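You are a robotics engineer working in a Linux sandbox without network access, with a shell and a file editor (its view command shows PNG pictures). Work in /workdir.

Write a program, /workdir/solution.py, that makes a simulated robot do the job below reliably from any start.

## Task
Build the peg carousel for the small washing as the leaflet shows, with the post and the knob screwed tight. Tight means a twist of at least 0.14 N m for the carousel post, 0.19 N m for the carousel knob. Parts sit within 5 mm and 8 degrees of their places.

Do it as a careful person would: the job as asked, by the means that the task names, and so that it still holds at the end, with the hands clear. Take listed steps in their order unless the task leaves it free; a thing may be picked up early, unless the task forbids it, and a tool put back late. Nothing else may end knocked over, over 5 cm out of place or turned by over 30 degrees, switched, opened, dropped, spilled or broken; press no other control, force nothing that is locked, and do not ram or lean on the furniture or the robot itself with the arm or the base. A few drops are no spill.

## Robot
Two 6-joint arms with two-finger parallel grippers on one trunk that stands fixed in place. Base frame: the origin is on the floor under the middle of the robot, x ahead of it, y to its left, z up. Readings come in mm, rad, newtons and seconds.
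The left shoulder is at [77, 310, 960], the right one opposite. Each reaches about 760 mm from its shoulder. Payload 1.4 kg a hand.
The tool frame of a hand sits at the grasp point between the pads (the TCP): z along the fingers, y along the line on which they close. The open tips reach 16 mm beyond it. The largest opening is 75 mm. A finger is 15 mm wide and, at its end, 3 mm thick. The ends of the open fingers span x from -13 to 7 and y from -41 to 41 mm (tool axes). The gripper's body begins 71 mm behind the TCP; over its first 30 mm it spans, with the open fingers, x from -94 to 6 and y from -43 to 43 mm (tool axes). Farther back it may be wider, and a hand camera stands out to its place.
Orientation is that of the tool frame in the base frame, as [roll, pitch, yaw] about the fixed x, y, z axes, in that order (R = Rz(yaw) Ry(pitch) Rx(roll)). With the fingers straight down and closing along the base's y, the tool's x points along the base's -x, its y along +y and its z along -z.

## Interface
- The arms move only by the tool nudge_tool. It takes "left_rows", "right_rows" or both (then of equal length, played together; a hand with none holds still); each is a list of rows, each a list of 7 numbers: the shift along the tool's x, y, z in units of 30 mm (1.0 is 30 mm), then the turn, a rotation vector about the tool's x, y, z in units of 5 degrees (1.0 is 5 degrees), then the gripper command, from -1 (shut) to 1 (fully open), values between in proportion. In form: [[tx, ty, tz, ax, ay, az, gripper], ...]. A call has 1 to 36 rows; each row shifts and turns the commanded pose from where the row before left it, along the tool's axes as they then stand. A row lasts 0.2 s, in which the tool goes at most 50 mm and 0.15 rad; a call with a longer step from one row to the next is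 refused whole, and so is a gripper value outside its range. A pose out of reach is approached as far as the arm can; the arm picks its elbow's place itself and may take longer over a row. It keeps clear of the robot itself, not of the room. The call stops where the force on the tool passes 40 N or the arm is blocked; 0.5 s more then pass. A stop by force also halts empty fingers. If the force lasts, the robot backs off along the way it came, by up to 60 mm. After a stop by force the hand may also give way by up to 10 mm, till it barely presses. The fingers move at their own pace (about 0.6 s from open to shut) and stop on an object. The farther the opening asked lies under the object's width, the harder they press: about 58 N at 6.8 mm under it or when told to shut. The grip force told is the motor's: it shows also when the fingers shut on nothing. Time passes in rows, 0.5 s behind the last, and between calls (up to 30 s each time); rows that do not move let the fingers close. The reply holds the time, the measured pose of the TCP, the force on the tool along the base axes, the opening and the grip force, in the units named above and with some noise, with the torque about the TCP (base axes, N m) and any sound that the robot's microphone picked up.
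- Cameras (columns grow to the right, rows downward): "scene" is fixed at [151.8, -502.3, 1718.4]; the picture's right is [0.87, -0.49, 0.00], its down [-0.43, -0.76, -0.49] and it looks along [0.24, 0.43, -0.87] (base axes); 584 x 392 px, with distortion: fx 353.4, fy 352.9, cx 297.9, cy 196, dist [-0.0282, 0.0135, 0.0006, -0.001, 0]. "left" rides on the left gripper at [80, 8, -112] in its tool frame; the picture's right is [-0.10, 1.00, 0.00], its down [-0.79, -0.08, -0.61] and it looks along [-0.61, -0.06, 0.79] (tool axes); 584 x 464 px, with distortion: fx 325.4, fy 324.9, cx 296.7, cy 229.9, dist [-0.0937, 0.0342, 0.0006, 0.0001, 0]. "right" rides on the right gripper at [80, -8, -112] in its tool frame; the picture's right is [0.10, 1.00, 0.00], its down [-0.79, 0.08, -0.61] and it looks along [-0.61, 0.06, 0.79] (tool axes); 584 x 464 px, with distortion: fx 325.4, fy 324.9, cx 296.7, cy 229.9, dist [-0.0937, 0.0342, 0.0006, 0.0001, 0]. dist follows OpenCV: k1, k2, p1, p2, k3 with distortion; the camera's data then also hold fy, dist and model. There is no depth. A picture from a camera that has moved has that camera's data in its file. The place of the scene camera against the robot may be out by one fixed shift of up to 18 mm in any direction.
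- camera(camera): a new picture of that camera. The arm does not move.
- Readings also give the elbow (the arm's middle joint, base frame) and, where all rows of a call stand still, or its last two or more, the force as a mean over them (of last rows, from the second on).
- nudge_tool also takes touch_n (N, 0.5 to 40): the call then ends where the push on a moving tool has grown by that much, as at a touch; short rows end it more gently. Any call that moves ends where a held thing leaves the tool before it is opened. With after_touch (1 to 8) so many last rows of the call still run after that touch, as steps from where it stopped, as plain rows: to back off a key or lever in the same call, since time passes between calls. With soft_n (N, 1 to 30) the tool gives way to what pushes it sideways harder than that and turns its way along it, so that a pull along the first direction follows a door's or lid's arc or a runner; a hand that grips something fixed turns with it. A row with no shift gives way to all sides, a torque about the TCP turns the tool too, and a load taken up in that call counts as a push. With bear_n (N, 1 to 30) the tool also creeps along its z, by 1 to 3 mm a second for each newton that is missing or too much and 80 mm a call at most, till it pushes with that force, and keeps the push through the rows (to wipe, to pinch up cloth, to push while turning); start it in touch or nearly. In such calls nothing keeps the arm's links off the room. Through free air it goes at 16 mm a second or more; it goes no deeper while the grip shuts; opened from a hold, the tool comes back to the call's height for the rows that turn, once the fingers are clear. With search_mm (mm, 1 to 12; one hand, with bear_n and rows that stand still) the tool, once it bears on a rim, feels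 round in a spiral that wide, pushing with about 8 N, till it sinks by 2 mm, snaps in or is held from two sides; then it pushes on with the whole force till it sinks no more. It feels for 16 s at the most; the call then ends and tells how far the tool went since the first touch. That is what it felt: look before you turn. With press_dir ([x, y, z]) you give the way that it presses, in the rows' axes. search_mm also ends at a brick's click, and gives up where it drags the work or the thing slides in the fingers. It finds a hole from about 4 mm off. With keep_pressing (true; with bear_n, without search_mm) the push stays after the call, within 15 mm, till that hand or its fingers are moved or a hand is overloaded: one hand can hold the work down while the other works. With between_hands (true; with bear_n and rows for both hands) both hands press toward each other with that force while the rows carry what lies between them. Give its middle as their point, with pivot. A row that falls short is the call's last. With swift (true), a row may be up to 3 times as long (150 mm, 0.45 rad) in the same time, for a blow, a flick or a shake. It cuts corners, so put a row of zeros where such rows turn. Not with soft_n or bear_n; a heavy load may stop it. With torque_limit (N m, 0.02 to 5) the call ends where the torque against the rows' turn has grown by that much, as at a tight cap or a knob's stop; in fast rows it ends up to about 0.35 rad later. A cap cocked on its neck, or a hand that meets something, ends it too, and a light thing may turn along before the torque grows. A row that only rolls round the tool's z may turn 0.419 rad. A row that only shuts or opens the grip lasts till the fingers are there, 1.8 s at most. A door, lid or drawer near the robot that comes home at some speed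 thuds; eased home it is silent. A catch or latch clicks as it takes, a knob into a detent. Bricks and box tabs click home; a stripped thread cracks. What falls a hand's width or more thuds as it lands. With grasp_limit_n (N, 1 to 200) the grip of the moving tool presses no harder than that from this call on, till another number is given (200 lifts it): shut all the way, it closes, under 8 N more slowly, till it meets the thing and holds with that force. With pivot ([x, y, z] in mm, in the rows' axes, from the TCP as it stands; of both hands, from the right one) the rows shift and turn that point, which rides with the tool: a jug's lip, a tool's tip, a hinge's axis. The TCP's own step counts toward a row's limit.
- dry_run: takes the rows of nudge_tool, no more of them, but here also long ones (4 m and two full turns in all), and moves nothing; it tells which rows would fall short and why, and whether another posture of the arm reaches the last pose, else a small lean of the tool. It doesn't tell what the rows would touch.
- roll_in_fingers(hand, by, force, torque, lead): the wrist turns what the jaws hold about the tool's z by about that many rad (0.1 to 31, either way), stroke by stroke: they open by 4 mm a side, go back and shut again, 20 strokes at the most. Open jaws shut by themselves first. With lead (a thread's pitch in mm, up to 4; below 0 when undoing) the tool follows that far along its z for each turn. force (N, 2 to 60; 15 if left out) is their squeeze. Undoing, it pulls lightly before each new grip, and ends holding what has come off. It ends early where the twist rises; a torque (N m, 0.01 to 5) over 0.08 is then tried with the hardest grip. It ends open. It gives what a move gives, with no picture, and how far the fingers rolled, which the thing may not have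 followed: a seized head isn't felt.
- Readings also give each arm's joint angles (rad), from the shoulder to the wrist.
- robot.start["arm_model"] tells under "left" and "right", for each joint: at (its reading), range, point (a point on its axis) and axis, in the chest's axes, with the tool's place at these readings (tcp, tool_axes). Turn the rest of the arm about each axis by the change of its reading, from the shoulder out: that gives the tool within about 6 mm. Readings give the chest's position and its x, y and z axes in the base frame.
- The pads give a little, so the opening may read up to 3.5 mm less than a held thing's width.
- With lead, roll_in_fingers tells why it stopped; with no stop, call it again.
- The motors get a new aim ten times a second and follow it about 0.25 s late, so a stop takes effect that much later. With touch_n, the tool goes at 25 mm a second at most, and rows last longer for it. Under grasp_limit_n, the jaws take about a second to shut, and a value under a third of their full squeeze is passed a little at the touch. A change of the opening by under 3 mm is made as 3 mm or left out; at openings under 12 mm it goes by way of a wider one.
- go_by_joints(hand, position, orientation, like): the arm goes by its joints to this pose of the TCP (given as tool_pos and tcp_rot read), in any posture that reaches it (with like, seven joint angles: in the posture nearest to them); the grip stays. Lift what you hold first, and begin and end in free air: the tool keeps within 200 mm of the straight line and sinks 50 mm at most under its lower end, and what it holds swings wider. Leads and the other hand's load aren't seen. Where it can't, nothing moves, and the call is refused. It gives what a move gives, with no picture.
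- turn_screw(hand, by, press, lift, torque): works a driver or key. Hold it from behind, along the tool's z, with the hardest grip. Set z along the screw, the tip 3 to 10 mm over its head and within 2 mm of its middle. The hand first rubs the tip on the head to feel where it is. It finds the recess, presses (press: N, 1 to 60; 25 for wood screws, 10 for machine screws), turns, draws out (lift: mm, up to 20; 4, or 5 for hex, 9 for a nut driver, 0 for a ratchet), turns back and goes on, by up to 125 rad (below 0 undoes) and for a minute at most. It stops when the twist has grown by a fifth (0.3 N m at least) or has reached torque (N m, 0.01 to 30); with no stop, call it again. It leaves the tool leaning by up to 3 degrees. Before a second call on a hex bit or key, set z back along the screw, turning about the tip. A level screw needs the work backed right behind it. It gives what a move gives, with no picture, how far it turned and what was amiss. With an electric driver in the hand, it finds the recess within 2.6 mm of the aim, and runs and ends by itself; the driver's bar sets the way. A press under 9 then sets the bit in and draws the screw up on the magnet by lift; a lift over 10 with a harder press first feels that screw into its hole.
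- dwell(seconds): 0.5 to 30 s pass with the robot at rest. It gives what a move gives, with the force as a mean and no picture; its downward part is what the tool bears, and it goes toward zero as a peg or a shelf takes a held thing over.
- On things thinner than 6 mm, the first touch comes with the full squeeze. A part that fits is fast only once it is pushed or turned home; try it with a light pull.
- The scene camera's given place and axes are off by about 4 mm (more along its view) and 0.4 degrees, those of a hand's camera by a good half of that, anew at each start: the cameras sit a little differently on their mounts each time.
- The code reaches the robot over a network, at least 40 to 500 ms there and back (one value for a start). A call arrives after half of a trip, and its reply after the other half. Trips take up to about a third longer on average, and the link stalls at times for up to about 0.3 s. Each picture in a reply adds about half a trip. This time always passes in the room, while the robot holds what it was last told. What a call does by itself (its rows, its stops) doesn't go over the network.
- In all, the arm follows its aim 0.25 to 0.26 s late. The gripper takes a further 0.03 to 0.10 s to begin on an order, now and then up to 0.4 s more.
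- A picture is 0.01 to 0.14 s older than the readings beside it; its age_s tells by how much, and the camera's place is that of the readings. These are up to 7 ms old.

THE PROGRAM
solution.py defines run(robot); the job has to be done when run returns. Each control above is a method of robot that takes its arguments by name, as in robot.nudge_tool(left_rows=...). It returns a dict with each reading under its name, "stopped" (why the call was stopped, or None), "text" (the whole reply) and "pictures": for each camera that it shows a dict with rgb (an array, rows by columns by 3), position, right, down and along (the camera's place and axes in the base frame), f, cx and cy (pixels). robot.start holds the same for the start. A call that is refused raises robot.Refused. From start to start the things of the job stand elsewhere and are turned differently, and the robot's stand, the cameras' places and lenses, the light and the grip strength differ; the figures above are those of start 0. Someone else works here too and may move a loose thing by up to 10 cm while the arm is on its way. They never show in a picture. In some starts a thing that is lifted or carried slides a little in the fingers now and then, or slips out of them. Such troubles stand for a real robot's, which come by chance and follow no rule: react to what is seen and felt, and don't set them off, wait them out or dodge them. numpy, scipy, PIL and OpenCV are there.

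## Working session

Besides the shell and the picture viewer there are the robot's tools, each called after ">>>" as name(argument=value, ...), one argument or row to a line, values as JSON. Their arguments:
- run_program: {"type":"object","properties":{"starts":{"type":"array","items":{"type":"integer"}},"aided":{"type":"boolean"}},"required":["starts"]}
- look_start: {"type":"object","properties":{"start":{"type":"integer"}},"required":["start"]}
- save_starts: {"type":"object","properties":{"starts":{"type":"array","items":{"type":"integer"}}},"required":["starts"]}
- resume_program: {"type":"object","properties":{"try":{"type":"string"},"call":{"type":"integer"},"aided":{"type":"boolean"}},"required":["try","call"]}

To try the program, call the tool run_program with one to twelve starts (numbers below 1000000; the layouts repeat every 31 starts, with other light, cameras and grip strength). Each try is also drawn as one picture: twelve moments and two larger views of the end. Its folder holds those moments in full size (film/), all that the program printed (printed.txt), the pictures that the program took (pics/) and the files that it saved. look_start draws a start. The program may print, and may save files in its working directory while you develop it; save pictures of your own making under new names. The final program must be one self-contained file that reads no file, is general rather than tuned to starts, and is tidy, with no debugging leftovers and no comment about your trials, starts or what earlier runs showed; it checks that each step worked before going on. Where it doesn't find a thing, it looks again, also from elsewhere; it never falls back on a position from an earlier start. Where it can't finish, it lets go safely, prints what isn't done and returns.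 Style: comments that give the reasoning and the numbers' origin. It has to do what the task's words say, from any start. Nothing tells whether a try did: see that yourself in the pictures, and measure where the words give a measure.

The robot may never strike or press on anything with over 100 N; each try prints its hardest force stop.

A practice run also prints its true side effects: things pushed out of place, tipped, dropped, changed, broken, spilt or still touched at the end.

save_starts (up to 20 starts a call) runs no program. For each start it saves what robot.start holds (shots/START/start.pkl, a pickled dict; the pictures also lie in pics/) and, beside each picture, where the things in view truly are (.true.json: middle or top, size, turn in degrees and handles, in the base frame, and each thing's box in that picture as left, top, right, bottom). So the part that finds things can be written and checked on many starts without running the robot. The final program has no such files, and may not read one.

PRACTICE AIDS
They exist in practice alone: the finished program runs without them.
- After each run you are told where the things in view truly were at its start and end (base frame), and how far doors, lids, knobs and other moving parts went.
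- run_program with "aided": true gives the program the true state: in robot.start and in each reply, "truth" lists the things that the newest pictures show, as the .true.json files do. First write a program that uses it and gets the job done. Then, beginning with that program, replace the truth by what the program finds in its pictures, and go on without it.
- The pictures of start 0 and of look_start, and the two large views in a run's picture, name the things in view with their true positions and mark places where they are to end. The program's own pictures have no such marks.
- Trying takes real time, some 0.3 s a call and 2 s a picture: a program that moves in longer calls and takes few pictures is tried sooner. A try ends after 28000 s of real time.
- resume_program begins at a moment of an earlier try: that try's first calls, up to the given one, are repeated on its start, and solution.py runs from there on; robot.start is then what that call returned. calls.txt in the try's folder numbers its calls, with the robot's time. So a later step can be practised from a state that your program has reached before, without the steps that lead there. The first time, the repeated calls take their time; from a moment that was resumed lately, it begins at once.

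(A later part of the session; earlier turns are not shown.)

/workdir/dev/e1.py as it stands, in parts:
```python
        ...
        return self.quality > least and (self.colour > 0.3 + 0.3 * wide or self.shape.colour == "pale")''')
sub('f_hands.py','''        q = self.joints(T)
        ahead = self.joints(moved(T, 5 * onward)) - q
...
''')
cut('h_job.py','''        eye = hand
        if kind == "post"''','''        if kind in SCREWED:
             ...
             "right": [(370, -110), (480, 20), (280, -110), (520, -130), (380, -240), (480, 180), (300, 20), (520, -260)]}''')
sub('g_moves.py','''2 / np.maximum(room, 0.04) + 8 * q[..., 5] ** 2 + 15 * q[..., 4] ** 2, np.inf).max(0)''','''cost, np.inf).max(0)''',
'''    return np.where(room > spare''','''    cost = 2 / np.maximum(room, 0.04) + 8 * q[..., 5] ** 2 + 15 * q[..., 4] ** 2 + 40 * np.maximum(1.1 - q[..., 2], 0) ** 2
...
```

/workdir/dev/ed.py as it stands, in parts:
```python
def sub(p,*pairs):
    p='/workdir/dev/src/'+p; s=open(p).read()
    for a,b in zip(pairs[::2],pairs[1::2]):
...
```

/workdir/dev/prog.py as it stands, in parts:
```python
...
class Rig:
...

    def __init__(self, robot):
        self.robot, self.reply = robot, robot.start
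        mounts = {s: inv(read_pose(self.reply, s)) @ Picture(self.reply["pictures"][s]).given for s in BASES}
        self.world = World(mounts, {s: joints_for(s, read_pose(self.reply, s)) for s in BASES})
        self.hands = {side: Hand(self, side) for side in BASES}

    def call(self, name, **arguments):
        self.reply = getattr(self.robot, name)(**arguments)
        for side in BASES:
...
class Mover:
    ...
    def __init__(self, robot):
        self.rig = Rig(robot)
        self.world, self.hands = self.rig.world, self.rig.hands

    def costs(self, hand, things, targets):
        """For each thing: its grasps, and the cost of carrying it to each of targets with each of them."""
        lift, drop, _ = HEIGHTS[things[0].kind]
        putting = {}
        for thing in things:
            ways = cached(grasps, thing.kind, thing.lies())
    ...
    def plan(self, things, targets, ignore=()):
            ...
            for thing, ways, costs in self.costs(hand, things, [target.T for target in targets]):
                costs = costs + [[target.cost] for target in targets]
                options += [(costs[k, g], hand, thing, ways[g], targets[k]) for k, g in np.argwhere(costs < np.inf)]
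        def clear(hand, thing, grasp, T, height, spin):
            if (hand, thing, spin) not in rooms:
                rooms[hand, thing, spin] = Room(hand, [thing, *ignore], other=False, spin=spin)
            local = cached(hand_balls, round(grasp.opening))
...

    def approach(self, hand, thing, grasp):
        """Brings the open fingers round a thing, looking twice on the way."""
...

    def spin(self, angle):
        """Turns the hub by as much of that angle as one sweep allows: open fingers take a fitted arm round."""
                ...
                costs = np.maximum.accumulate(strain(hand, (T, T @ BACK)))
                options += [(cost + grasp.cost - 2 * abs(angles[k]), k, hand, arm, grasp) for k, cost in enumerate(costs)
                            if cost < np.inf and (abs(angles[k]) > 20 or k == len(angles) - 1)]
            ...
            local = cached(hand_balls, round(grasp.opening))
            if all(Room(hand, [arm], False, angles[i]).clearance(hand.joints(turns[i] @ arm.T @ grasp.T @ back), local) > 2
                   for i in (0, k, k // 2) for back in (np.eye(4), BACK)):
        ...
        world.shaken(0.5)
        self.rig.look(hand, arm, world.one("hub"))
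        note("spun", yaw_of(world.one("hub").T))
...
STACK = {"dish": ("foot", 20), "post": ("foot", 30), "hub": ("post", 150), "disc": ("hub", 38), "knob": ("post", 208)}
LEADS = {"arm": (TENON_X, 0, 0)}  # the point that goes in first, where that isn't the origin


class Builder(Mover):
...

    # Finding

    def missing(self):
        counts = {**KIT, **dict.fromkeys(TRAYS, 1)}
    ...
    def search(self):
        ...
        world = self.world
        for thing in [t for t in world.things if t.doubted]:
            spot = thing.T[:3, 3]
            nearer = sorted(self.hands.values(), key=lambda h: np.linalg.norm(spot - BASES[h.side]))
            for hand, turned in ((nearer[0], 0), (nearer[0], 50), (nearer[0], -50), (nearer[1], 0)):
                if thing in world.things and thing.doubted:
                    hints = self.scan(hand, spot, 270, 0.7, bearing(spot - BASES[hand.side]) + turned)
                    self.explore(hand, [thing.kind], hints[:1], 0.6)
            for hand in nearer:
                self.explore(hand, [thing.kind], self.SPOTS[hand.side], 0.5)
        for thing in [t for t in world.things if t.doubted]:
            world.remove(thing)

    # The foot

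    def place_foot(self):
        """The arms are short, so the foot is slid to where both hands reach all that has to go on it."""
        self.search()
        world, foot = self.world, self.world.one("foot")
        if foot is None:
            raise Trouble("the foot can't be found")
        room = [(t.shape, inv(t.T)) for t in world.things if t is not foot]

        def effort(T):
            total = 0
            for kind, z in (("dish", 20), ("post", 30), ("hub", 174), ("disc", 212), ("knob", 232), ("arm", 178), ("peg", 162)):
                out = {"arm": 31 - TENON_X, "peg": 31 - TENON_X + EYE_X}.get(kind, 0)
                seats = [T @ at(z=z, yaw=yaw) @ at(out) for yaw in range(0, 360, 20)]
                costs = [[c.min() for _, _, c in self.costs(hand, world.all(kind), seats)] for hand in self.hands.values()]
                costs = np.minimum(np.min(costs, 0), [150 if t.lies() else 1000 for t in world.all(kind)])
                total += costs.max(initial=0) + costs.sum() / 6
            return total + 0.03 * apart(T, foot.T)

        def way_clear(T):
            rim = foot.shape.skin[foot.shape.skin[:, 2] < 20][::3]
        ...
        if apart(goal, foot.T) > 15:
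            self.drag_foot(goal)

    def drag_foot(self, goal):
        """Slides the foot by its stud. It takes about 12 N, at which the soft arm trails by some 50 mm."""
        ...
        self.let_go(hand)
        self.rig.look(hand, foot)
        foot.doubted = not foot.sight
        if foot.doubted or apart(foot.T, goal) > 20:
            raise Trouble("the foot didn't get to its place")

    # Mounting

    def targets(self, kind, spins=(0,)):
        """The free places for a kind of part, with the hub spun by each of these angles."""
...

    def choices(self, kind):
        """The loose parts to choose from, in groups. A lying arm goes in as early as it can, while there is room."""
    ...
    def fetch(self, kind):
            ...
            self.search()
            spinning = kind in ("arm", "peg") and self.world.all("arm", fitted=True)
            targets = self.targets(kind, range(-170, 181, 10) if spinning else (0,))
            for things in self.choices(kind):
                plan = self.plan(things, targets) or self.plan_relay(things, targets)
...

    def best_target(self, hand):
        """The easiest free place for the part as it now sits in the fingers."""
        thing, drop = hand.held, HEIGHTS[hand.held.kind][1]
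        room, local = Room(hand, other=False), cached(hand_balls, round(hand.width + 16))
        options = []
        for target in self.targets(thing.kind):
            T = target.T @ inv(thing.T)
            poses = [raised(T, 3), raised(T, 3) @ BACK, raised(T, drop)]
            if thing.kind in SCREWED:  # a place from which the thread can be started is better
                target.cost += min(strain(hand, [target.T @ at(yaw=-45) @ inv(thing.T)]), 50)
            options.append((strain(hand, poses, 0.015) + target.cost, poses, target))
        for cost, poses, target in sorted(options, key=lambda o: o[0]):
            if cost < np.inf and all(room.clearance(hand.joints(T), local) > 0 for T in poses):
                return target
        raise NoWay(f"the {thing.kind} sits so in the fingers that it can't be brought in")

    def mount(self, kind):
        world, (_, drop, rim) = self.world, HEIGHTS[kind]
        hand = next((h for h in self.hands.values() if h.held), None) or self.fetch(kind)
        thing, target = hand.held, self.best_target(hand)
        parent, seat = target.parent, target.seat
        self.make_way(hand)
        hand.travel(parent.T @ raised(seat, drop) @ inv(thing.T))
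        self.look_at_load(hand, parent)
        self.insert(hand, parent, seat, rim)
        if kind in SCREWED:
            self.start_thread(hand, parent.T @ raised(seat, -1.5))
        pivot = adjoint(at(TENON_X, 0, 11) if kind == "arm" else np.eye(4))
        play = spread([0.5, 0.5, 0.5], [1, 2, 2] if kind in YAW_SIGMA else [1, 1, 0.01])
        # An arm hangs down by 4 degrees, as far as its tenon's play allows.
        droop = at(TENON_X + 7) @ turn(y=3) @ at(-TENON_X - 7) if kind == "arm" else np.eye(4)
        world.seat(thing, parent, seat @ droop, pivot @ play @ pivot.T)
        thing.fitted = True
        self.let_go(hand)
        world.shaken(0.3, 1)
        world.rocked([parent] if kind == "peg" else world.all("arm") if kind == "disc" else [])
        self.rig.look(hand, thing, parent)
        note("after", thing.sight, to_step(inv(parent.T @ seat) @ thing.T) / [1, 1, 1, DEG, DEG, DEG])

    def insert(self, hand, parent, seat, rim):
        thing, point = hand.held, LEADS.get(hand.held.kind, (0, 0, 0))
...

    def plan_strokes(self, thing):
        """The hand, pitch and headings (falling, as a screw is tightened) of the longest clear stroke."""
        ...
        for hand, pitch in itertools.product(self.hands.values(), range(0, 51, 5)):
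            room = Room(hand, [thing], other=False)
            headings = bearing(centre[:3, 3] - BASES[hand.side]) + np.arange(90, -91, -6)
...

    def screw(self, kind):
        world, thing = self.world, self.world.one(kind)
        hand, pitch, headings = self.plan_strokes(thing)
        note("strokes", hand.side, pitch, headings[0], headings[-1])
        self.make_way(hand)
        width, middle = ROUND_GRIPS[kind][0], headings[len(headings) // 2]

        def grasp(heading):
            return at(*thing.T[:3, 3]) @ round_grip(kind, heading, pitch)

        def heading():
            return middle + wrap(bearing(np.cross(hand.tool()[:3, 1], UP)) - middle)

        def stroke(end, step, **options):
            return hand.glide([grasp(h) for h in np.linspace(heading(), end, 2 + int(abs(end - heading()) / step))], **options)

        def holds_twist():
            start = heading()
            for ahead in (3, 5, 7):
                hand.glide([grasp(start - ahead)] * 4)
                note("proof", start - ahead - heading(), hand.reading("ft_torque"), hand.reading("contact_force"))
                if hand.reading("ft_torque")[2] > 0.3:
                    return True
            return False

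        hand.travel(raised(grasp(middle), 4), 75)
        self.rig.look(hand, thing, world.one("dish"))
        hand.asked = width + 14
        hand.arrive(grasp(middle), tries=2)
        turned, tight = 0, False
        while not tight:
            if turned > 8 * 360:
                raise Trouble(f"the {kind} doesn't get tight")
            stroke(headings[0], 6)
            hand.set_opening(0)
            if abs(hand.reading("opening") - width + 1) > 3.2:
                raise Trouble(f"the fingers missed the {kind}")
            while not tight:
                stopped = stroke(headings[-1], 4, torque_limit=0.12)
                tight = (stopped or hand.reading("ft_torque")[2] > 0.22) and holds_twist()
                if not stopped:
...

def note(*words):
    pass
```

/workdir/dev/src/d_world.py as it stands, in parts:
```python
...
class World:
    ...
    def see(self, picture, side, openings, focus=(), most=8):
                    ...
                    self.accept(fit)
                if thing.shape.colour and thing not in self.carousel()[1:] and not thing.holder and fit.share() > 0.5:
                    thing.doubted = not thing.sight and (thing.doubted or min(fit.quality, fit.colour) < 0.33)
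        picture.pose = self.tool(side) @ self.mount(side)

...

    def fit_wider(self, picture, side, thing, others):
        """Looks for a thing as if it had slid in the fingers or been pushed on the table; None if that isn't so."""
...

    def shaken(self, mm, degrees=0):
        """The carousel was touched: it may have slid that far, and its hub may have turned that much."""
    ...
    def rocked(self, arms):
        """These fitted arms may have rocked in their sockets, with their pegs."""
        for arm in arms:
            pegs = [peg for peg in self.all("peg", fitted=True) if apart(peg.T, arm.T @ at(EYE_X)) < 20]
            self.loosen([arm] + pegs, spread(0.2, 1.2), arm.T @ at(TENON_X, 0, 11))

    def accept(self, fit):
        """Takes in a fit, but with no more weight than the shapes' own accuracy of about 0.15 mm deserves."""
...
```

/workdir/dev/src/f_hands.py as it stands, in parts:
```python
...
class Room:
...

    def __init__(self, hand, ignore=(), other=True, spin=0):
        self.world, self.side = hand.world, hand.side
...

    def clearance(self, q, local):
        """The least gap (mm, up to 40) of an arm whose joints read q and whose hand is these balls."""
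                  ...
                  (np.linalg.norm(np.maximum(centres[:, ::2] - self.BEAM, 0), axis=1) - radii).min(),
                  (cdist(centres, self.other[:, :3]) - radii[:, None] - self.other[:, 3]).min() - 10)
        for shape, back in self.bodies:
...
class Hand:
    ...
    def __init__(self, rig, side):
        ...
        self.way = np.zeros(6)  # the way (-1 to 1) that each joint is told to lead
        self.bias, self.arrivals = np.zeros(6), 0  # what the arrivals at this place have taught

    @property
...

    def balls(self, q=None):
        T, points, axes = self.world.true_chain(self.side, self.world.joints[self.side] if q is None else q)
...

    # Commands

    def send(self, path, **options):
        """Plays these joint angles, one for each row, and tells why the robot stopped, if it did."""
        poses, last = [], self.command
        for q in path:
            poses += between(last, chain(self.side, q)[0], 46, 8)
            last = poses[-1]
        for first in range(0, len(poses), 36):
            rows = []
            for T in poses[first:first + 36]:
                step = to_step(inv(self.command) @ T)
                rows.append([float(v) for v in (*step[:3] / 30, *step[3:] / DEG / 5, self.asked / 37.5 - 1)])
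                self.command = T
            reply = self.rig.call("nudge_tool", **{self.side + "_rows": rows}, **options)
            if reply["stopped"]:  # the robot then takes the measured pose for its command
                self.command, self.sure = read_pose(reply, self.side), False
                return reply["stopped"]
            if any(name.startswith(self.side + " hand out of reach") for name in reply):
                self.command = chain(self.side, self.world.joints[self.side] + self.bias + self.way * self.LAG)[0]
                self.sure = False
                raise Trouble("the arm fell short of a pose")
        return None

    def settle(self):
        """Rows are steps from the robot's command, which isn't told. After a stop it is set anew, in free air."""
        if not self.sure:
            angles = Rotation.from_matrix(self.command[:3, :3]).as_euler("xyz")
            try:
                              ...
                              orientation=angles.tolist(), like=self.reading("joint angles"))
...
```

```bash
cd /workdir/dev; cp -r src src_029; cat > /tmp/e.py <<'E'
import sys; sys.path.insert(0,'/workdir/dev')
from ed import *
# ---- hands
cut('f_hands.py','    def __init__(self, hand, ignore=(), other=True, spin=0):','    def clearance(','''    def __init__(self, hand, ignore=(), others=None, spin=0):
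        """others are the joint angles at which the other arm is to be reckoned with; its present ones by default."""
        self.world, self.side = hand.world, hand.side
        others = [self.world.joints[hand.other.side]] if others is None else others
        # The robot's own guard stops a hand some 40 mm short of the other one.
        self.other = np.concatenate([self.TRUNK + [0, 0, 0, 10]] + [hand.other.balls(q) + [0, 0, 0, 45] for q in others])
        things = [t for t in self.world.things if t not in ignore and t.holder != self.side]
        self.bodies = [(t.shape, inv(self.world.spun(t, spin))) for t in things]

''')
sub('f_hands.py','self.other[:, 3]).min() - 10)','self.other[:, 3]).min())')
cut('f_hands.py','    LAG = ','    LEVERS','''    LAG = np.array([0.1, 0.27, 0.25, 0.8, 0.55, 0.7]) * DEG  # friction leaves a moving joint so far behind
''')
sub('f_hands.py','''        self.bias, self.arrivals = np.zeros(6), 0  # what the arrivals at this place have taught
''','''        self.bias, self.arrivals, self.run_up = np.zeros(6), 0, None  # what the arrivals at this place have taught
''')
cut('f_hands.py','    def balls(self, q=None):','    # Commands','''    def balls(self, q):
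        """Fewer and larger balls, for the whole arm with its load when the joints read q."""
        T, points, axes = self.world.true_chain(self.side, q)
        local = self.outline()
        local = np.r_[local[local[:, 3] > 10][::2], local[local[:, 3] <= 10][::9] + [0, 0, 0, 6], [(-15, 0, -20, 35)]]
        return np.r_[np.c_[apply(T, local[:, :3]), local[:, 3]], link_balls(points, axes)]

''')
cut('f_hands.py','    def send(self','    def commanded','''    def send(self, path, **options):
        """Plays these joint angles, one for each row, and tells why the robot stopped, if it did."""
        poses, last = [], self.command
        for q in path:
            poses += between(last, chain(self.side, q)[0], 46, 8)
            last = poses[-1]
        for first in range(0, len(poses), 36):
            rows = []
            for T in poses[first:first + 36]:
                step = to_step(inv(self.command) @ T)
                rows.append([float(v) for v in (*step[:3] / 30, *step[3:] / DEG / 5, self.asked / 37.5 - 1)])
                self.command = T
            reply = self.rig.call("nudge_tool", **{self.side + "_rows": rows}, **options)
            if reply["stopped"]:  # the robot then takes the measured pose for its command
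                self.command, self.sure = read_pose(reply, self.side), False
                return reply["stopped"]
            if any(name.startswith(self.side + " hand out of reach") for name in reply):
                self.command = chain(self.side, self.world.joints[self.side] + self.bias + self.way * self.LAG)[0]
                self.sure = False
                raise Trouble("the arm fell short of a pose")
        return None

    def step_to(self, q):
        """A short way by the joints. It ends twice as exactly as rows do, and sets the command that rows start from."""
        T = chain(self.side, q)[0]
        try:
            reply = self.rig.call("go_by_joints", hand=self.side, position=T[:3, 3].tolist(), like=self.reading("joint angles"),
                                  orientation=Rotation.from_matrix(T[:3, :3]).as_euler("xyz").tolist())
        except self.rig.robot.Refused:
            return self.send([q])
        self.command, self.sure = read_pose(reply, self.side) if reply["stopped"] else T, not reply["stopped"]
        return reply["stopped"]

    def settle(self):
        """The robot's command isn't told, so after a stop it is set anew."""
        if not self.sure:
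            self.step_to(self.commanded())

''')
cut('f_hands.py','    def run(self','    def set_opening','')
cut('f_hands.py','    def arrive(self','class Rig','''    def arrive(self, T, point=(0, 0, 0), onward=-UP, learn=True):
        """Brings a point of the tool frame to its place at T, along onward, and learns from the miss.

        Only a joint that has been moving for a while lags by the same angle each time. So the run-up of
        12 mm also turns the tool about the point, in the way that moves even the idlest joint the most.
        """
        if np.abs((self.joints(T) - self.world.joints[self.side]) * self.LEVERS).max() > 70:  # too far to go unchecked
            self.travel(moved(T, -12 * onward))
        if self.run_up is None:
            pivot = at(*apply(T, point))
            starts = self.world.rough_joints(self.side, np.array(
                [moved(pivot @ turn(*a) @ inv(pivot) @ T, -12 * onward) for a in itertools.product((-1.6, 0, 1.6), repeat=3)]))
            ways = self.world.rough_joints(self.side, T) - starts
            self.run_up = ways[np.argmax((np.abs(ways) / (self.LAG + 0.5 * DEG)).min(1) + np.minimum(
                self.world.joint_room(self.side, starts) - 0.02, 0) * 100 - np.abs(ways).max(1) / (20 * DEG))]
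        q, self.way = self.joints(T), np.sign(self.run_up)
        lead = self.way * self.LAG
        if self.send([q + self.bias - self.run_up - lead]) or self.step_to(q + self.bias + lead):
            raise Trouble("the hand met something")
        if learn:
            self.arrivals += 1
            self.bias = np.clip(self.bias + max(1 / self.arrivals, 0.4) * (q - self.world.joints[self.side]), -1.2 * DEG, 1.2 * DEG)

    # Ways through the room

    def waypoints(self, T):
        """Joint angles for poses near T: back along the fingers, higher up and farther in or out."""
        out = (T[:3, 3] - BASES[self.side]) * [1, 1, 0]
        radius = np.linalg.norm(out)
        shifts = [up * UP - inward * out / radius for up in (0, 35, 80, 140, 220) for inward in (-50, 0, 50, 110, 190)
                  if radius - inward > 170 and (up or inward)]
        for shift in shifts + [-back * T[:3, 2] for back in (30, 70)]:
            for pitch in (0, 15, 30, 45):
                q = self.joints(pose(rot(np.cross(out, UP) / radius * pitch * DEG) @ T[:3, :3], T[:3, 3] + shift))
                if self.world.joint_room(self.side, q) > 0.03:
                    yield q
                    break

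    def route(self, goal, local, room):
        """A short and roomy way to these joint angles as stretches (from, to, gaps on the way); None if there is none."""
        ends = np.array([self.world.joints[self.side], goal])
        end_gaps = np.array([room.clearance(q, local) for q in ends])
        nodes = [*ends] + [q for end in ends for q in self.waypoints(self.world.true_chain(self.side, end)[0])
                           if room.clearance(q, local) > 12]
        cost = cdist(np.array(nodes) * self.LEVERS, np.array(nodes) * self.LEVERS) + 120
        stretches = {}

        def toll(a, b):
            """12 mm cover the arm's lag and swing, and 28 mm the map's errors too; the ends may be tighter."""
            way = np.linspace(a, b, int(np.linalg.norm((b - a) * self.LEVERS) / 14) + 3)
            far = cdist(way * self.LEVERS, ends * self.LEVERS)
            gaps = np.zeros(len(way))
            for i in np.argsort(-(np.arange(len(way)) * 0.618 % 1)):  # in scattered order, to meet an obstacle early
                gaps[i] = room.clearance(way[i], local)
                if gaps[i] < min(12, *(end_gaps - 1 + 0.1 * far[i])):
                    return np.inf, None
            wanted = np.minimum(28, (end_gaps + 0.35 * far).min(1))
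            return 0.6 * np.sum(np.maximum(wanted - gaps, 0) ** 2), (a, b, gaps)

        while True:
            length, before = dijkstra(cost, indices=1, return_predecessors=True)
            if np.isinf(length[0]):
                return None
            path = [0]
            while path[-1] != 1:
                path.append(before[path[-1]])
            edges = list(itertools.pairwise(path))
            for edge in edges:
                if edge not in stretches:
                    extra, stretches[edge] = toll(*(nodes[i] for i in edge))
                    cost[edge] = cost[edge[::-1]] = cost[edge] - 80 + extra  # a checked stretch is preferred
                    if extra > 80:
                        break
            else:
                return [stretches[edge] for edge in edges]

    def travel(self, T, opening=None):
        """Goes to T by a clear way, slowly at corners and in tight places; the fingers take the opening on the way."""
        widest = max(self.reading("opening"), opening or 0)
        local = np.r_[self.outline(), self.outline(widest)] if widest > self.reading("opening") + 3 else self.outline()
        stretches = self.route(self.joints(T), local, Room(self)) if self.reaches(T, 0) else None
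        if stretches is None:
            raise NoWay("there is no clear way for the hand")
        if opening is not None:
            self.asked = opening
        self.settle()
        self.way, self.bias, self.arrivals, self.run_up = np.zeros(6), np.zeros(6), 0, None
        path = []
        for a, b, gaps in stretches:
            along = np.linspace(0, np.linalg.norm((b - a) * self.LEVERS) + 1e-6, len(gaps))
            limits = np.clip(1.6 * gaps, 10, 46)  # mm a row
            limits[[0, -1]] = 7
            paces = np.sqrt((limits ** 2 + 20 * np.abs(along[:, None] - along)).min(1))  # 10 mm a row faster with each row
            times = np.r_[0, np.cumsum(2 * np.diff(along) / (paces[1:] + paces[:-1]))]
            rows = np.linspace(0, times[-1], int(times[-1]) + 2)[1:]
            path += [a + t * (b - a) for t in np.interp(rows, times, along / along[-1])]
        if self.send(path):
            raise Trouble("the hand met something")


''')
cut('f_hands.py','    def look(self, hand, *focus):',None,'''    def look(self, hands, *focus):
        """Takes a picture with each hand and fits what they show; a thing is in sight if any of them shows it."""
        sights = {}
        for hand in hands:
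            self.world.see(self.shoot(hand), hand.side, self.openings(), focus)
            sights.update({t: t.sight or sights.get(t, False) for t in self.world.things if t.sight is not None})
        for thing, sight in sights.items():
            thing.sight = sight
''')
# ---- world
cut('d_world.py','                if thing.shape.colour and thing not in','        picture.pose = ','''                loose = not thing.holder and not thing.fitted and not (thing.kind == "foot" and self.carousel()[1:])
                if thing.shape.colour and loose and fit.share() > 0.5:
                    thing.doubted = not thing.sight and (thing.doubted or min(fit.quality, fit.colour) < 0.33)
''')
cut('d_world.py','    def fit_wider(','    def shaken(','''    def freedoms(self, thing):
        """The ways in which a thing may have moved unseen, the likeliest first: (what moves, frame, noise)."""
        if thing.holder:
            return [([thing], np.eye(4), spread(5, 4))]
        if thing not in self.carousel():
            return [([thing], at(*thing.T[:3, 3]), spread([7, 7, 0], [0, 0, 7]))]
        slid = [(self.carousel(), self.one("foot").T, spread([mm, mm, 0], 0)) for mm in (7, 18)]
        if thing.kind == "post":  # its two long edges would match any others
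            return []
        if thing not in self.rotor():
            return slid
        spun = (self.rotor(), self.one("hub").T, spread(0, [0, 0, 12 if thing.kind == "hub" else 5]))
        if thing.kind == "hub":
            return [spun, *slid]
        return [self.rocking(thing, 3) if thing.kind == "arm" else ([thing], thing.T, spread([1, 1, 5], 3)), spun]

    def rocking(self, arm, degrees):
        pegs = [peg for peg in self.all("peg", fitted=True) if apart(peg.T, arm.T @ at(EYE_X)) < 20]
        return [arm] + pegs, arm.T @ at(TENON_X, 0, 11), spread(degrees / 6, degrees)

    def fit_wider(self, picture, side, thing, others):
        """Looks for a thing as if it had moved in each of the ways that it can; None if it hasn't."""
        for group, frame, noise in self.freedoms(thing):
            A = adjoint(inv(thing.T) @ frame)
            if self.fit(picture, side, thing, others, A @ noise @ A.T).good(0.62):
                self.loosen(group, noise, frame)
                return self.fit(picture, side, thing, others)
        return None

    def sweep(self, picture, side, openings, things, motions):
        """Of these motions (base frame), the one after which most of the things' cores show their colour."""
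        frames = inv(self.tool(side) @ self.mount(side)) @ np.array(motions)
        hands, hits, shown = self.bodies(side, openings, self.things), 0, 0
        for thing in things:
            X = np.concatenate([apply(T @ thing.T, thing.shape.core) for T in frames])
            u, tint, seen = picture.pixels(X), np.zeros(len(X)), np.zeros(len(X))
            index = np.flatnonzero(picture.shows(u) & (X[:, 2] > 20))
            index = index[unhidden(X[index], hands)]
            tint[index], seen[index] = picture.colour_map(thing.shape.colour)[tuple(u[index].round().astype(int).T[::-1])], 1
            hits, shown = hits + tint.reshape(len(frames), -1).sum(1), shown + seen.reshape(len(frames), -1).sum(1)
        lengths = np.array([np.linalg.norm(apply(T, things[0].T[:3, 3]) - things[0].T[:3, 3]) for T in motions])
        return motions[np.argmax(hits / (shown + 8) - lengths / 4000)]  # of equal matches, the nearest

    def relocate(self, picture, side, openings):
        """Searches a picture for a carousel that was pushed by up to 11 cm or spun; tells whether it showed."""
        dish, arms = self.one("dish"), self.all("arm", fitted=True)

        def arms_show():
            sights = [arm.sight for arm in arms]
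            return not arms or sights.count(True) > sights.count(False)

        self.see(picture, side, openings, [dish], 20)
        if not dish.sight:
            shifts = [at(x, y) for x in range(-110, 111, 5) for y in range(-110, 111, 5)]
            self.loosen(self.carousel(), 0 * np.eye(6), np.eye(4), self.sweep(picture, side, openings, [dish], shifts))
            self.shaken(8)
            self.see(picture, side, openings, [dish, *self.rotor()[:1]], 0)
        if dish.sight and not arms_show():
            hub = self.one("hub").T
            spins = [hub @ at(yaw=angle) @ inv(hub) for angle in range(-180, 180, 2)]
            coloured = [t for t in self.rotor() if t.kind != "hub"]
            self.loosen(self.rotor(), 0 * np.eye(6), np.eye(4), self.sweep(picture, side, openings, coloured, spins))
            self.shaken(0, 2)
            self.see(picture, side, openings, [dish, *self.rotor()], 0)
        return dish.sight and arms_show()

''')
cut('d_world.py','        for arm in arms:\n            pegs','    def accept','''        for arm in arms:
            group, frame, noise = self.rocking(arm, 1.2)
            self.loosen(group, noise, frame)

''')
E
python3 /tmp/e.py
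```

```text
(no output)
```

```bash
cd /workdir/dev; cat > /tmp/e.py <<'E'
import sys; sys.path.insert(0,'/workdir/dev')
from ed import *
sub('f_hands.py','''        cost = cdist(np.array(nodes) * self.LEVERS, np.array(nodes) * self.LEVERS) + 120
        stretches = {}
''','''        lengths = cdist(np.array(nodes) * self.LEVERS, np.array(nodes) * self.LEVERS) + 40  # a corner costs time
        cost, stretches = lengths + 80, {}  # a stretch that has been checked is preferred
''','cost[edge] = cost[edge[::-1]] = cost[edge] - 80 + extra  # a checked stretch is preferred','cost[edge] = cost[edge[::-1]] = lengths[edge] + extra',
'''        end_gaps = np.array([room.clearance(q, local) for q in ends])
''','''        end_gaps = np.array([room.clearance(q, local) for q in ends])
        if end_gaps[1] < -3:
            return None
''','[(-15, 0, -20, 35)]','[(-10, 0, -10, 20)]')
# ---- moves
sub('g_moves.py','''        self.world, self.hands = self.rig.world, self.rig.hands
''','''        self.world, self.hands = self.rig.world, self.rig.hands
        self.failures, self.random = 0, np.random.default_rng(0)

    def whim(self, shape=None):
        """An extra cost by chance that grows with each failure of a step, so that another way is tried."""
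        return self.random.uniform(0, 25 * self.failures, shape)
''','costs = costs + [[target.cost] for target in targets]','costs = costs + [[target.cost] for target in targets] + self.whim(costs.shape)',
'Room(hand, [thing, *ignore], other=False, spin=spin)','Room(hand, [thing, *ignore], (), spin)','Room(hand, [arm], False, angles[i])','Room(hand, [arm], (), angles[i])',
'self.rig.look(hand, arm, world.one("hub"))','self.rig.look([hand], arm, world.one("hub"))',
'cost + grasp.cost - 2 * abs(angles[k])','cost + grasp.cost - 2 * abs(angles[k]) + self.whim()')
cut('g_moves.py','    def approach(','    def spin(','''    def go(self, hand, T, opening=None, berth=300):
        """Travels to T. The other hand is parked first if it is within berth of that place or blocks the way."""
        if np.linalg.norm(hand.other.tool()[:3, 3] - T[:3, 3]) > berth:
            with contextlib.suppress(NoWay):
                return hand.travel(T, opening)
        self.make_way(hand)
        hand.travel(T, opening)

    def approach(self, hand, thing, grasp):
        """Brings the open fingers round a thing, looking twice on the way."""
        self.go(hand, thing.T @ grasp.first @ BACK, grasp.opening + 4)
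        self.rig.look([hand], thing)
        if thing.sight:
            hand.asked = grasp.opening
            hand.arrive(thing.T @ grasp.first @ at(z=-20), onward=hand.tool()[:3, 2])
            self.rig.look([hand], thing)
        if not thing.sight:
            thing.doubted = not thing.fitted
            raise Trouble(f"the {thing.kind} isn't where it was")
        if hand.slide(thing.T @ grasp.first, 7):
            raise Trouble("the hand met something")

    def grip(self, hand, thing, grasp):
        self.approach(hand, thing, grasp)
        hand.set_opening(0)
        if abs(hand.reading("opening") - grasp.width + 1) > 3.2:
            thing.doubted = True
            raise Trouble(f"the fingers missed the {thing.kind}")
        hand.width = grasp.width
        thing.T = thing.T @ grasp.first @ inv(grasp.T)
        self.world.take(thing, hand.side, spread(0.7, 1.5))

    def take(self, hand, thing, grasp):
        hand.home = thing.T
        self.grip(hand, thing, grasp)
        hand.slide(raised(hand.tool(), HEIGHTS[thing.kind][0]), 7)
        self.world.loosen([thing], spread(0.5, 1.5), np.eye(4))
        self.look_at_load(hand, [hand])
        note("in hand", to_step(grasp.T @ thing.T) / [1, 1, 1, DEG, DEG, DEG])

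    def look_at_load(self, hand, eyes, *focus):
        if not hand.holds():
            raise Trouble(f"the {hand.held.kind} slipped out of the fingers")
        self.rig.look(eyes, *focus)

    def let_go(self, hand):
        hand.set_opening(hand.width + 16)
        hand.slide(hand.tool() @ BACK)

    def set_down(self, hand, T):
        """Puts what a hand holds down at a rest pose."""
        thing, lift = hand.held, HEIGHTS[hand.held.kind][0]
        self.go(hand, raised(T, lift + 5) @ inv(thing.T))
        for _ in range(2):
            self.look_at_load(hand, [hand])
            hand.arrive(raised(T, lift - 8) @ inv(thing.T), thing.T[:3, 3])
        hand.slide(T @ inv(thing.T), 5, touch_n=8)
        self.world.reset(thing, T, spread([2, 2, 0.5], [1.5, 1.5, 3 if thing.kind in YAW_SIGMA or tilt_of(T) > 45 else 0.01]))
        self.let_go(hand)
        self.rig.look([hand], thing)
        thing.doubted = not thing.sight

    def views(self, hand, point, distance, pitch):
        """(cost, tool pose, direction) for the views of a point from about that distance and pitch that are in reach."""
        mount, radial = self.world.mount(hand.side), bearing(point - BASES[hand.side])
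        for turned, tipped, far, angle in itertools.product(range(-105, 106, 15), range(0, 51, 10), (1, 1.25, 1.6, 2.1), (12, 28)):
            # Up to 35 degrees from the fingers' direction, the gripper doesn't hide what the camera looks at.
            ray = np.array([-np.sin(angle * DEG), 0, np.cos(angle * DEG)])
            T = at(*point) @ pointing(radial + turned, tipped) @ at(*-mount[:3, 3] - far * distance * ray)
            cost = strain(hand, [T]) + 0.7 * abs(tipped + angle - 20 - pitch) + 70 * far
            if cost < np.inf:
                yield cost + self.whim(), T, T[:3, :3] @ ray

    @staticmethod
    def clear_views(hand, views, room):
        local = hand.outline(75)
        return (view for view in sorted(views, key=lambda v: v[0]) if room.clearance(hand.joints(view[1]), local) > 18)

    @staticmethod
    def take_view(hand, views):
        for _, T, ray in itertools.islice(views, 5):
            with contextlib.suppress(NoWay):
                if np.abs(to_step(inv(hand.tool()) @ T) * [1, 1, 1, 150, 150, 150]).max() > 10 or hand.asked < 75:
                    hand.travel(T, 75)
                return ray
        raise NoWay("no camera can get a view")

    def watch(self, hand, point, distance, pitch=0, heading=None):
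        """Brings a hand's camera to where it sees a point from about that distance, pitch and heading."""
        heading = bearing(point - BASES[hand.side]) if heading is None else heading
        views = [(cost + 0.6 * abs(wrap(bearing(ray) - heading)), T, ray) for cost, T, ray in self.views(hand, point, distance, pitch)]
        self.take_view(hand, self.clear_views(hand, views, Room(hand)))

    def witness(self, hand, poses, points, across):
        """Brings a camera to where it sees these points crosswise to another view, and tells its direction.

        The other hand will work at these poses; the points have to show with it at the first.
        """
        world, other, middle = self.world, hand.other, points.mean(0)
        joints = [other.joints(T) for T in poses]
        links = link_balls(*world.true_chain(other.side, joints[0])[1:])
        bodies = [(cached(hand_outline, round(other.reading("opening"))), poses[0])]
        bodies += [(t.shape, t.T) for t in world.things if t.fitted]

        def with_sight(cost, T, ray):
            back = inv(T @ world.mount(hand.side))
            shown = len(unhidden(apply(back, points), [(shape, back @ P) for shape, P in bodies])) / len(points)
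            behind_arm = (cdist(np.linspace(inv(back)[:3, 3], middle, 12), links[:, :3]) < links[:, 3]).any()
            return cost + 150 * (1 - shown) + 500 * behind_arm, T, ray

        views = [(cost + 200 * (across @ ray) ** 2, T, ray) for cost, T, ray in self.views(hand, middle, 190, 40)]
        views = itertools.islice(self.clear_views(hand, views, Room(hand, others=joints + [world.joints[other.side]])), 40)
        return self.take_view(hand, sorted(itertools.starmap(with_sight, views), key=lambda v: v[0]))

''')
open('/workdir/dev/src/g_moves.py','a').write('''

class Insertion:
    """Brings the part that a hand holds into its seat, while the other hand's camera watches from the side."""
    HOVER = 3  # mm over the rim; the height is known to about 1 mm
    # Where it keeps landing on the rim, the pictures err; then the aim goes round by about the fit's play.
    ROUND = 0.7 * np.array([(0, 0), (1, 0), (-1, 0), (0, 1), (0, -1), (0, 0), (0, 0)])

    def __init__(self, mover, hand, target):
        self.mover, self.world, self.hand, self.thing = mover, mover.world, hand, hand.held
        self.parent, self.seat = target.parent, target.seat
        _, self.drop, self.rim = HEIGHTS[self.thing.kind]
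        self.lead = np.array([TENON_X * (self.thing.kind == "arm"), 0, 0])  # the point that goes in first
        # The post and the foot are plain and soon hidden, so the parts on them stand in for them.
        self.guides = [self.parent] + [t for t in self.world.carousel() if t.kind in UNMISTAKABLE and t is not self.parent
                                       and self.parent.kind in ("foot", "post")]
        self.aside = np.zeros(2)  # is added to the aim
        self.eyes, self.view = [hand], None  # the best camera first, and the direction of the other hand's view

    def over(self, height):
        """The tool pose with the part that high over its seat."""
        return self.parent.T @ raised(self.seat, height) @ at(*self.aside) @ inv(self.thing.T)

    def look(self, eyes):
        """Tells how far the leading point is from its seated place."""
        self.mover.look_at_load(self.hand, eyes, *self.guides, self.thing)
        return apply(inv(self.parent.T @ self.seat) @ self.world.place(self.thing), self.lead) - self.lead

    def new_view(self):
        T, skin = self.over(self.rim + self.HOVER), self.thing.shape.skin
        points = apply(T @ self.thing.T, skin[np.argsort(np.linalg.norm(skin - self.lead, axis=1))[:24]])
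        across = points.mean(0) - (T @ self.world.mount(self.hand.side))[:3, 3] if self.view is None else self.view
        with contextlib.suppress(NoWay):
            self.view = self.mover.witness(self.hand.other, [T, self.over(self.drop), self.over(0), self.over(0) @ BACK],
                                           points, across / np.linalg.norm(across))
            self.eyes = [self.hand.other, self.hand]
        note("view", self.view)

    def carry_in(self):
        self.new_view()
        before = self.hand.other.command
        self.mover.go(self.hand, self.over(self.drop), berth=300 * (self.view is None))
        if self.hand.other.command is not before:  # it had to make way
            self.eyes, self.view = [self.hand], None
            self.new_view()
        self.world.loosen([self.thing], spread([1, 0.1, 1], [0.3, 2, 0.3]), np.eye(4))  # it may have slid between the pads
        note("carried", self.look(self.eyes))
        if not self.thing.sight or not any(guide.sight for guide in self.guides):
            raise Trouble(f"the {self.thing.kind} or its place can't be made out")
        if self.thing.kind == "post":  # its own hand's camera looks along it, so it takes two views from the side
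            self.new_view()

    def arrive(self, height, learn=True):
        self.hand.arrive(self.over(height), apply(self.thing.T, self.lead), learn=learn)

    def align(self):
        """Practises the way down, ending over the rim, till the arm and the pictures agree on it."""
        hover = self.rim + self.HOVER * (2 if self.thing.kind == "post" else 1)
        for count in range(4):
            self.arrive(hover)
            miss = self.look(self.eyes if count == 0 or self.thing.kind == "post" else self.eyes[-1:])
            note("hover", miss)
            if np.linalg.norm(miss[:2] - self.aside) < 0.65 and abs(miss[2] - hover) < 1.5 and self.hand.arrivals > 1:
                return
        if np.linalg.norm(miss - np.r_[self.aside, hover]) > 3.5:
            raise Trouble(f"the {self.thing.kind} can't be lined up")

    def enter(self):
        """Goes down as practised, but past the rim, and on to the seat if it is in. Tells where the part got to."""
        self.arrive(self.rim - 2.5, learn=False)
        if self.rim > 6:  # a push of 5 mm is about 10 N; the hub rocks by 3 mm under a peg
            depth = 7 if self.thing.kind == "peg" else 5
            self.hand.slide(self.over(self.rim - depth), 3)
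            self.world.rocked([self.parent] if self.thing.kind == "peg" else [])
            miss = self.look(self.eyes[:1])
            note("probe", miss, self.hand.reading("contact_force"))
            if miss[2] > self.rim - 2.2:
                return miss
        for push in range(3):
            self.hand.slide(self.over(-1.5 - push), 5, touch_n=8 + 2 * push)
            miss = self.look(self.eyes[:1])
            note("pushed", miss, self.hand.reading("contact_force"))
            if not 1.5 < miss[2] < self.rim - 4:
                break
        return miss

    def run(self):
        self.carry_in()
        for tries, offset in enumerate(self.ROUND):
            self.align()
            miss = self.enter()
            if miss[2] < 1.5 and np.linalg.norm(miss[:2]) < 2:
                return
            self.hand.slide(self.over(self.rim + 10), 5)
            self.aside = np.clip(self.aside + 0.5 * (offset - miss[:2]) + 0.5 * offset, -1.3, 1.3)
            self.world.loosen([self.thing], spread(0.3, [0.1, 1.5, 0.1]), np.eye(4))  # a push turns it between the pads
            self.world.shaken(0.3, 1)
            self.world.rocked([self.parent] if self.thing.kind == "peg" else [])
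            if tries % 2:
                self.new_view()
        raise Trouble(f"the {self.thing.kind} doesn't go in")
''')
# ---- job
sub('h_job.py','''LEADS = {"arm": (TENON_X, 0, 0)}  # the point that goes in first, where that isn't the origin
''','','''        for thing in [t for t in world.things if t.doubted]:
            world.remove(thing)
''','''        for thing in [t for t in world.things if t.doubted]:
            thing.doubted = False  # a part that was seen to go in and is nowhere else counts as in
            if not thing.fitted:
                world.remove(thing)

    def view_free(self, point, distance, pitch):
        """Yields a free hand each time it has got to a new view of a point."""
        hands = sorted((h for h in self.hands.values() if not h.held), key=lambda h: np.linalg.norm(point - h.tool()[:3, 3]))
        for turned, hand in itertools.product((0, 55, -55), hands):
            try:
                self.watch(hand, point, distance, pitch, bearing(point - BASES[hand.side]) + turned)
            except NoWay:
                continue
            yield hand

    def locate(self):
        """Makes sure of where the carousel stands and how it is turned."""
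        for hand in self.view_free(self.world.one("dish").T[:3, 3] + 110 * UP, 290, 20):
            if self.world.relocate(self.rig.shoot(hand), hand.side, self.rig.openings()):
                return
        raise Trouble("the carousel can't be made out")

    def confirm(self, thing):
        """Makes sure that a part has stayed in its seat; if no view shows it there, it is searched for."""
        views = self.view_free(apply(thing.T, thing.shape.middle), 210, 35)
        while not thing.sight and (hand := next(views, None)):
            self.rig.look([hand], thing, *self.world.carousel()[:2])
        if not thing.sight:
            thing.doubted = True
            self.search()
            if thing not in self.world.things:
                raise Trouble(f"the {thing.kind} has come off")
''','self.rig.look(hand, foot)','self.rig.look([hand], foot)',
'''            spinning = kind in ("arm", "peg") and self.world.all("arm", fitted=True)
            targets = self.targets(kind, range(-170, 181, 10) if spinning else (0,))
''','''            targets = self.targets(kind)
''','''            raise Trouble("the foot didn't get to its place")
''','''            raise Trouble("the foot didn't get to its place")
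''')
cut('h_job.py','    def targets(','    def choices(','''    def targets(self, kind):
        """The free places for a kind of part, with the hub spun by each angle that it may be."""
        world, spins, toll = self.world, (0,), 30
        if kind == "arm":
            places = [(world.one("hub"), T @ at(-TENON_X, 0, 4)) for T in SOCKETS]
            spins = range(-170, 181, 10) if world.all("arm", fitted=True) else spins
        elif kind == "peg":  # should the knob clamp the hub, a spin the other way would undo the screws
            places = [(arm, at(EYE_X, 0, -16, yaw)) for arm in world.all("arm") for yaw in (0, 180)]
            spins, toll = range(-180, 1, 10), 60
        else:
            places = [(world.one(STACK[kind][0]), at(z=STACK[kind][1], yaw=yaw)) for yaw in range(0, 360, 15)]
        targets = []
        for parent, T in places:
            gap = min((apart(parent.T @ T, t.T) for t in world.all(kind, fitted=True)), default=50)
            if gap > 20:  # arms side by side leave room at the other sockets for a hand that comes level
                targets += [Target(world, parent, T, a, (toll + abs(a) / 5) * (a != 0) + 10 * (kind == "arm" and gap > 110))
                            for a in spins]
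        return targets

''')
cut('h_job.py','    def best_target(','    def plan_strokes(','''    def best_target(self, hand):
        """The easiest free place for the part as it now sits in the fingers."""
        thing, drop = hand.held, HEIGHTS[hand.held.kind][1]
        local, options = cached(hand_balls, round(hand.width + 16)), []
        for target in self.targets(thing.kind):
            T = target.T @ inv(thing.T)
            poses = [raised(T, 3), raised(T, 3) @ BACK, raised(T, drop)]
            if thing.kind in SCREWED:  # a place from which the thread can be started is better
                target.cost += min(strain(hand, [target.T @ at(yaw=-45) @ inv(thing.T)]), 50)
            options.append((strain(hand, poses, 0.025) + target.cost + 50 * (target.spin != 0) + self.whim(), poses, target))
        for cost, poses, target in sorted(options, key=lambda o: o[0]):
            room = Room(hand, (), (), target.spin)
            if cost < np.inf and all(room.clearance(hand.joints(T), local) > 0 for T in poses):
                return target
        raise NoWay(f"the {thing.kind} sits so in the fingers that it can't be brought in")

    def mount(self, kind):
        world = self.world
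        hand = next((h for h in self.hands.values() if h.held), None) or self.fetch(kind)
        thing, target = hand.held, self.best_target(hand)
        for _ in range(3):
            if target.spin:
                self.spin(target.spin)
                target = self.best_target(hand)
        if target.spin:
            raise NoWay(f"no place for the {kind} comes within reach")
        parent, seat, insertion = target.parent, target.seat, Insertion(self, hand, target)
        insertion.run()
        if kind in SCREWED:
            self.start_thread(hand, parent.T @ raised(seat, -1.5))
        pivot = adjoint(at(TENON_X, 0, 11) if kind == "arm" else np.eye(4))
        play = spread([0.5, 0.5, 0.5], [1, 2, 2] if kind in YAW_SIGMA else [1, 1, 0.01])
        # An arm hangs down as far as its tenon's play allows.
        droop = at(TENON_X + 7) @ turn(y=3.5) @ at(-TENON_X - 7) if kind == "arm" else np.eye(4)
        world.seat(thing, parent, seat @ droop, pivot @ play @ pivot.T)
        thing.fitted = True
        self.let_go(hand)
        world.shaken(0.3, 2)
        world.rocked([parent] if kind == "peg" else world.all("arm") if kind in ("disc", "arm") else [])
        self.rig.look(insertion.eyes, thing, *insertion.guides)
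        note("after", thing.sight, to_step(inv(parent.T @ seat) @ thing.T) / [1, 1, 1, DEG, DEG, DEG])
        self.confirm(thing)

    # Screwing

    def start_thread(self, hand, T):
        """Turns the held part on as far as the wrist goes, so that it can't topple when it is let go."""
        room, local = Room(hand), cached(hand_balls, round(hand.width + 16))
        poses = (T @ at(yaw=-angle) @ inv(hand.held.T) for angle in range(0, 121, 4))
        poses = list(itertools.takewhile(lambda P: strain(hand, (P, P @ BACK)) < np.inf and all(
            room.clearance(hand.joints(Q), local) > 0 for Q in (P, P @ BACK)), poses))
        note("start thread", 4 * len(poses))
        if len(poses) > 3:
            hand.glide(poses + poses[-1:], torque_limit=0.12)

''')
sub('h_job.py','world.rocked([parent] if kind == "peg" else world.all("arm") if kind in ("disc", "arm") else [])','world.rocked([parent] if kind == "peg" else world.all("arm") if kind == "disc" else [])',
'Room(hand, [thing], other=False)','Room(hand, [thing], ())',
'''        if kind in SCREWED:
            self.start_thread(''','''        if kind in SCREWED:
            with contextlib.suppress(NoWay):
                self.park(hand.other)  # the turn needs the room
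                insertion.eyes = [hand]
            self.start_thread(''')
cut('h_job.py','    def screw(self, kind):','def note(','''    def screw(self, kind):
        """Runs the part down in long strokes till the twist rises, then proves the twist in a slow one."""
        world, thing = self.world, self.world.one(kind)
        guides = [t for t in world.carousel()[1:] if t.kind in UNMISTAKABLE]
        hand, pitch, headings = self.plan_strokes(thing)
        note("strokes", hand.side, pitch, headings[0], headings[-1])
        width, middle = ROUND_GRIPS[kind][0], headings[len(headings) // 2]

        def grasp(heading, press=0):
            return at(*thing.T[:3, 3] - press * UP) @ round_grip(kind, heading, pitch)

        def heading():
            return middle + wrap(bearing(np.cross(hand.tool()[:3, 1], UP)) - middle)

        def stroke(end, step, press=0, **options):
            end = np.clip(end, headings[-1], headings[0])
            return hand.glide([grasp(h, press) for h in np.linspace(heading(), end, 2 + int(abs(end - heading()) / step))], **options)

        def look():
            self.rig.look([hand], *guides, thing)
            if not any(guide.sight for guide in guides):
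                raise Trouble("the carousel isn't where it was")

        self.make_way(hand)
        hand.travel(raised(grasp(middle), 22), 75)
        look()
        self.confirm(thing)
        hand.asked = width + 16
        hand.arrive(grasp(middle))
        snug, proofs = False, 0
        while self.turned[kind] < 9 * 360 and proofs < 4:
            stroke(middle + 15 if snug else headings[0], 7)
            hand.set_opening(0)
            if abs(hand.reading("opening") - width + 1) > 3.2:
                raise Trouble(f"the fingers missed the {kind}")
            start, tight = heading(), False
            if snug:
                # Pressing keeps the foot from turning along. The robot stops on the twist beyond its joints' friction,
                # and so slowly it neither overshoots nor springs back by enough to undo the thread.
                snug, proofs = False, proofs + 1
                hand.glide([grasp(start, 2 + proofs)] * 2)
                tight = stroke(start - 29, 0.85, 2 + proofs, torque_limit=SCREWED[kind] + 0.06)
            else:
                snug = stroke(headings[-1], 4.5, torque_limit=0.12)
            angle = start - heading()
            self.turned[kind] += angle
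            note("stroke", self.turned[kind], bool(snug), tight, hand.reading("ft_torque"), hand.reading("contact_force"))
            hand.set_opening(width + 16)
            hand.settle()
            if tight and "torque" in tight:
                self.done.add(kind)
                hand.slide(hand.tool() @ BACK)
                world.shaken(3, 5)
                return self.locate()
            world.loosen([thing], spread([0.05, 0.05, 0.4], 0.01), motion=at(z=-angle / 360 * (self.turned[kind] < 5 * 360)))
            world.shaken(4 if snug or proofs else 1.5, 3)
            look()
            note("height", thing.T[:3, 3])
        raise Trouble(f"the {kind} doesn't get tight")

    # The whole

    def recover(self, give_back):
        """After a trouble: notes what was dropped, frees the hands and, if so told, puts back what they hold."""
        world = self.world
        for hand in self.hands.values():
            thing = hand.held
            if thing:
                self.rig.look([hand])
                if not hand.holds() or thing.sight is False and thing.kind == "dish":
                    T = world.place(thing)
                    world.reset(thing, at(*T[:2, 3], world.floor(T[:3, 3]), yaw_of(T)), spread([5, 5, 0.5], [1, 1, 5]))
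                    thing.doubted, thing = True, None
            if thing is None and hand.asked < 10:
                hand.set_opening(hand.reading("opening") + 16)
            if Room(hand, (), ()).clearance(world.joints[hand.side], hand.outline()) < 4:
                T = raised(hand.tool(), HEIGHTS[thing.kind][1]) if thing else hand.tool() @ BACK
                if hand.reaches(T):
                    hand.slide(T, 6)
        if world.all("dish", fitted=True):
            with contextlib.suppress(Trouble):
                self.locate()
        for hand in self.hands.values():
            if hand.held and give_back:
                self.set_down(hand, hand.home)

    def next_step(self):
        """The name and the doing of the first step of the leaflet that isn't done."""
        if "foot" not in self.done:
            return "placing the foot", self.place_foot
        for kind in ORDER:
            if len(self.world.all(kind, fitted=True)) < KIT[kind]:
                return f"fitting the {kind}", lambda: self.mount(kind)
            if kind in SCREWED and kind not in self.done:
                return f"tightening the {kind}", lambda: self.screw(kind)
        return None

    def build(self):
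        self.survey()
        for _ in range(70):  # there are 20 steps
            if not self.next_step():
                return
            name, step = self.next_step()
            note("=====", name)
            try:
                step()
                self.failures = 0
            except Trouble as trouble:
                print(f"{name}: {trouble}")
                note("TROUBLE", trouble)
                self.failures += 1
                if self.failures == 8:
                    return
                with contextlib.suppress(Trouble):
                    self.recover(give_back=self.failures % 3 == 0 or isinstance(trouble, NoWay))

    def finish(self):
        """Puts down what is still held, takes the hands away and tells what is left to do."""
        for hand in self.hands.values():
            with contextlib.suppress(Trouble):
                if hand.held:
                    self.recover(give_back=True)
        for hand in [*self.hands.values()] * 2:  # one may have to wait for the other
            with contextlib.suppress(Trouble):
                self.park(hand)
        print(f"Not done: {self.next_step()[0]} and all after it." if self.next_step() else "The carousel is built.")


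def run(robot):
    builder = Builder(robot)
    try:
        builder.build()
    except (Trouble, robot.Refused) as trouble:
        print(f"Stopped: {trouble}")
    builder.finish()


''')
sub('h_job.py','''    # Finding

''','''    def __init__(self, robot):
        super().__init__(robot)
        self.done = set()  # the foot once it is placed, and the screwed parts once they are tight
        self.turned = dict.fromkeys(SCREWED, 0)

    # Finding

''','''            self.drag_foot(goal)
''','''            self.drag_foot(goal)
        self.done.add("foot")
''')
E
python3 /tmp/e.py && python3 build.py && python3 -m pyflakes prog.py 2>/dev/null | head; grep -n "look(hand\|other=\|\.run(\|self.miss" prog.py
```

```text
1979:        note("missing", self.missing(), np.array(finder.hints).round())
1987:            while spot is not None and set(kinds) & set(self.missing()):
2006:            self.explore(hand, self.missing(), self.SPOTS[hand.side], 0.5)
2008:            raise Trouble("not found: " + ", ".join(self.missing()))
2230:        insertion.run()
```

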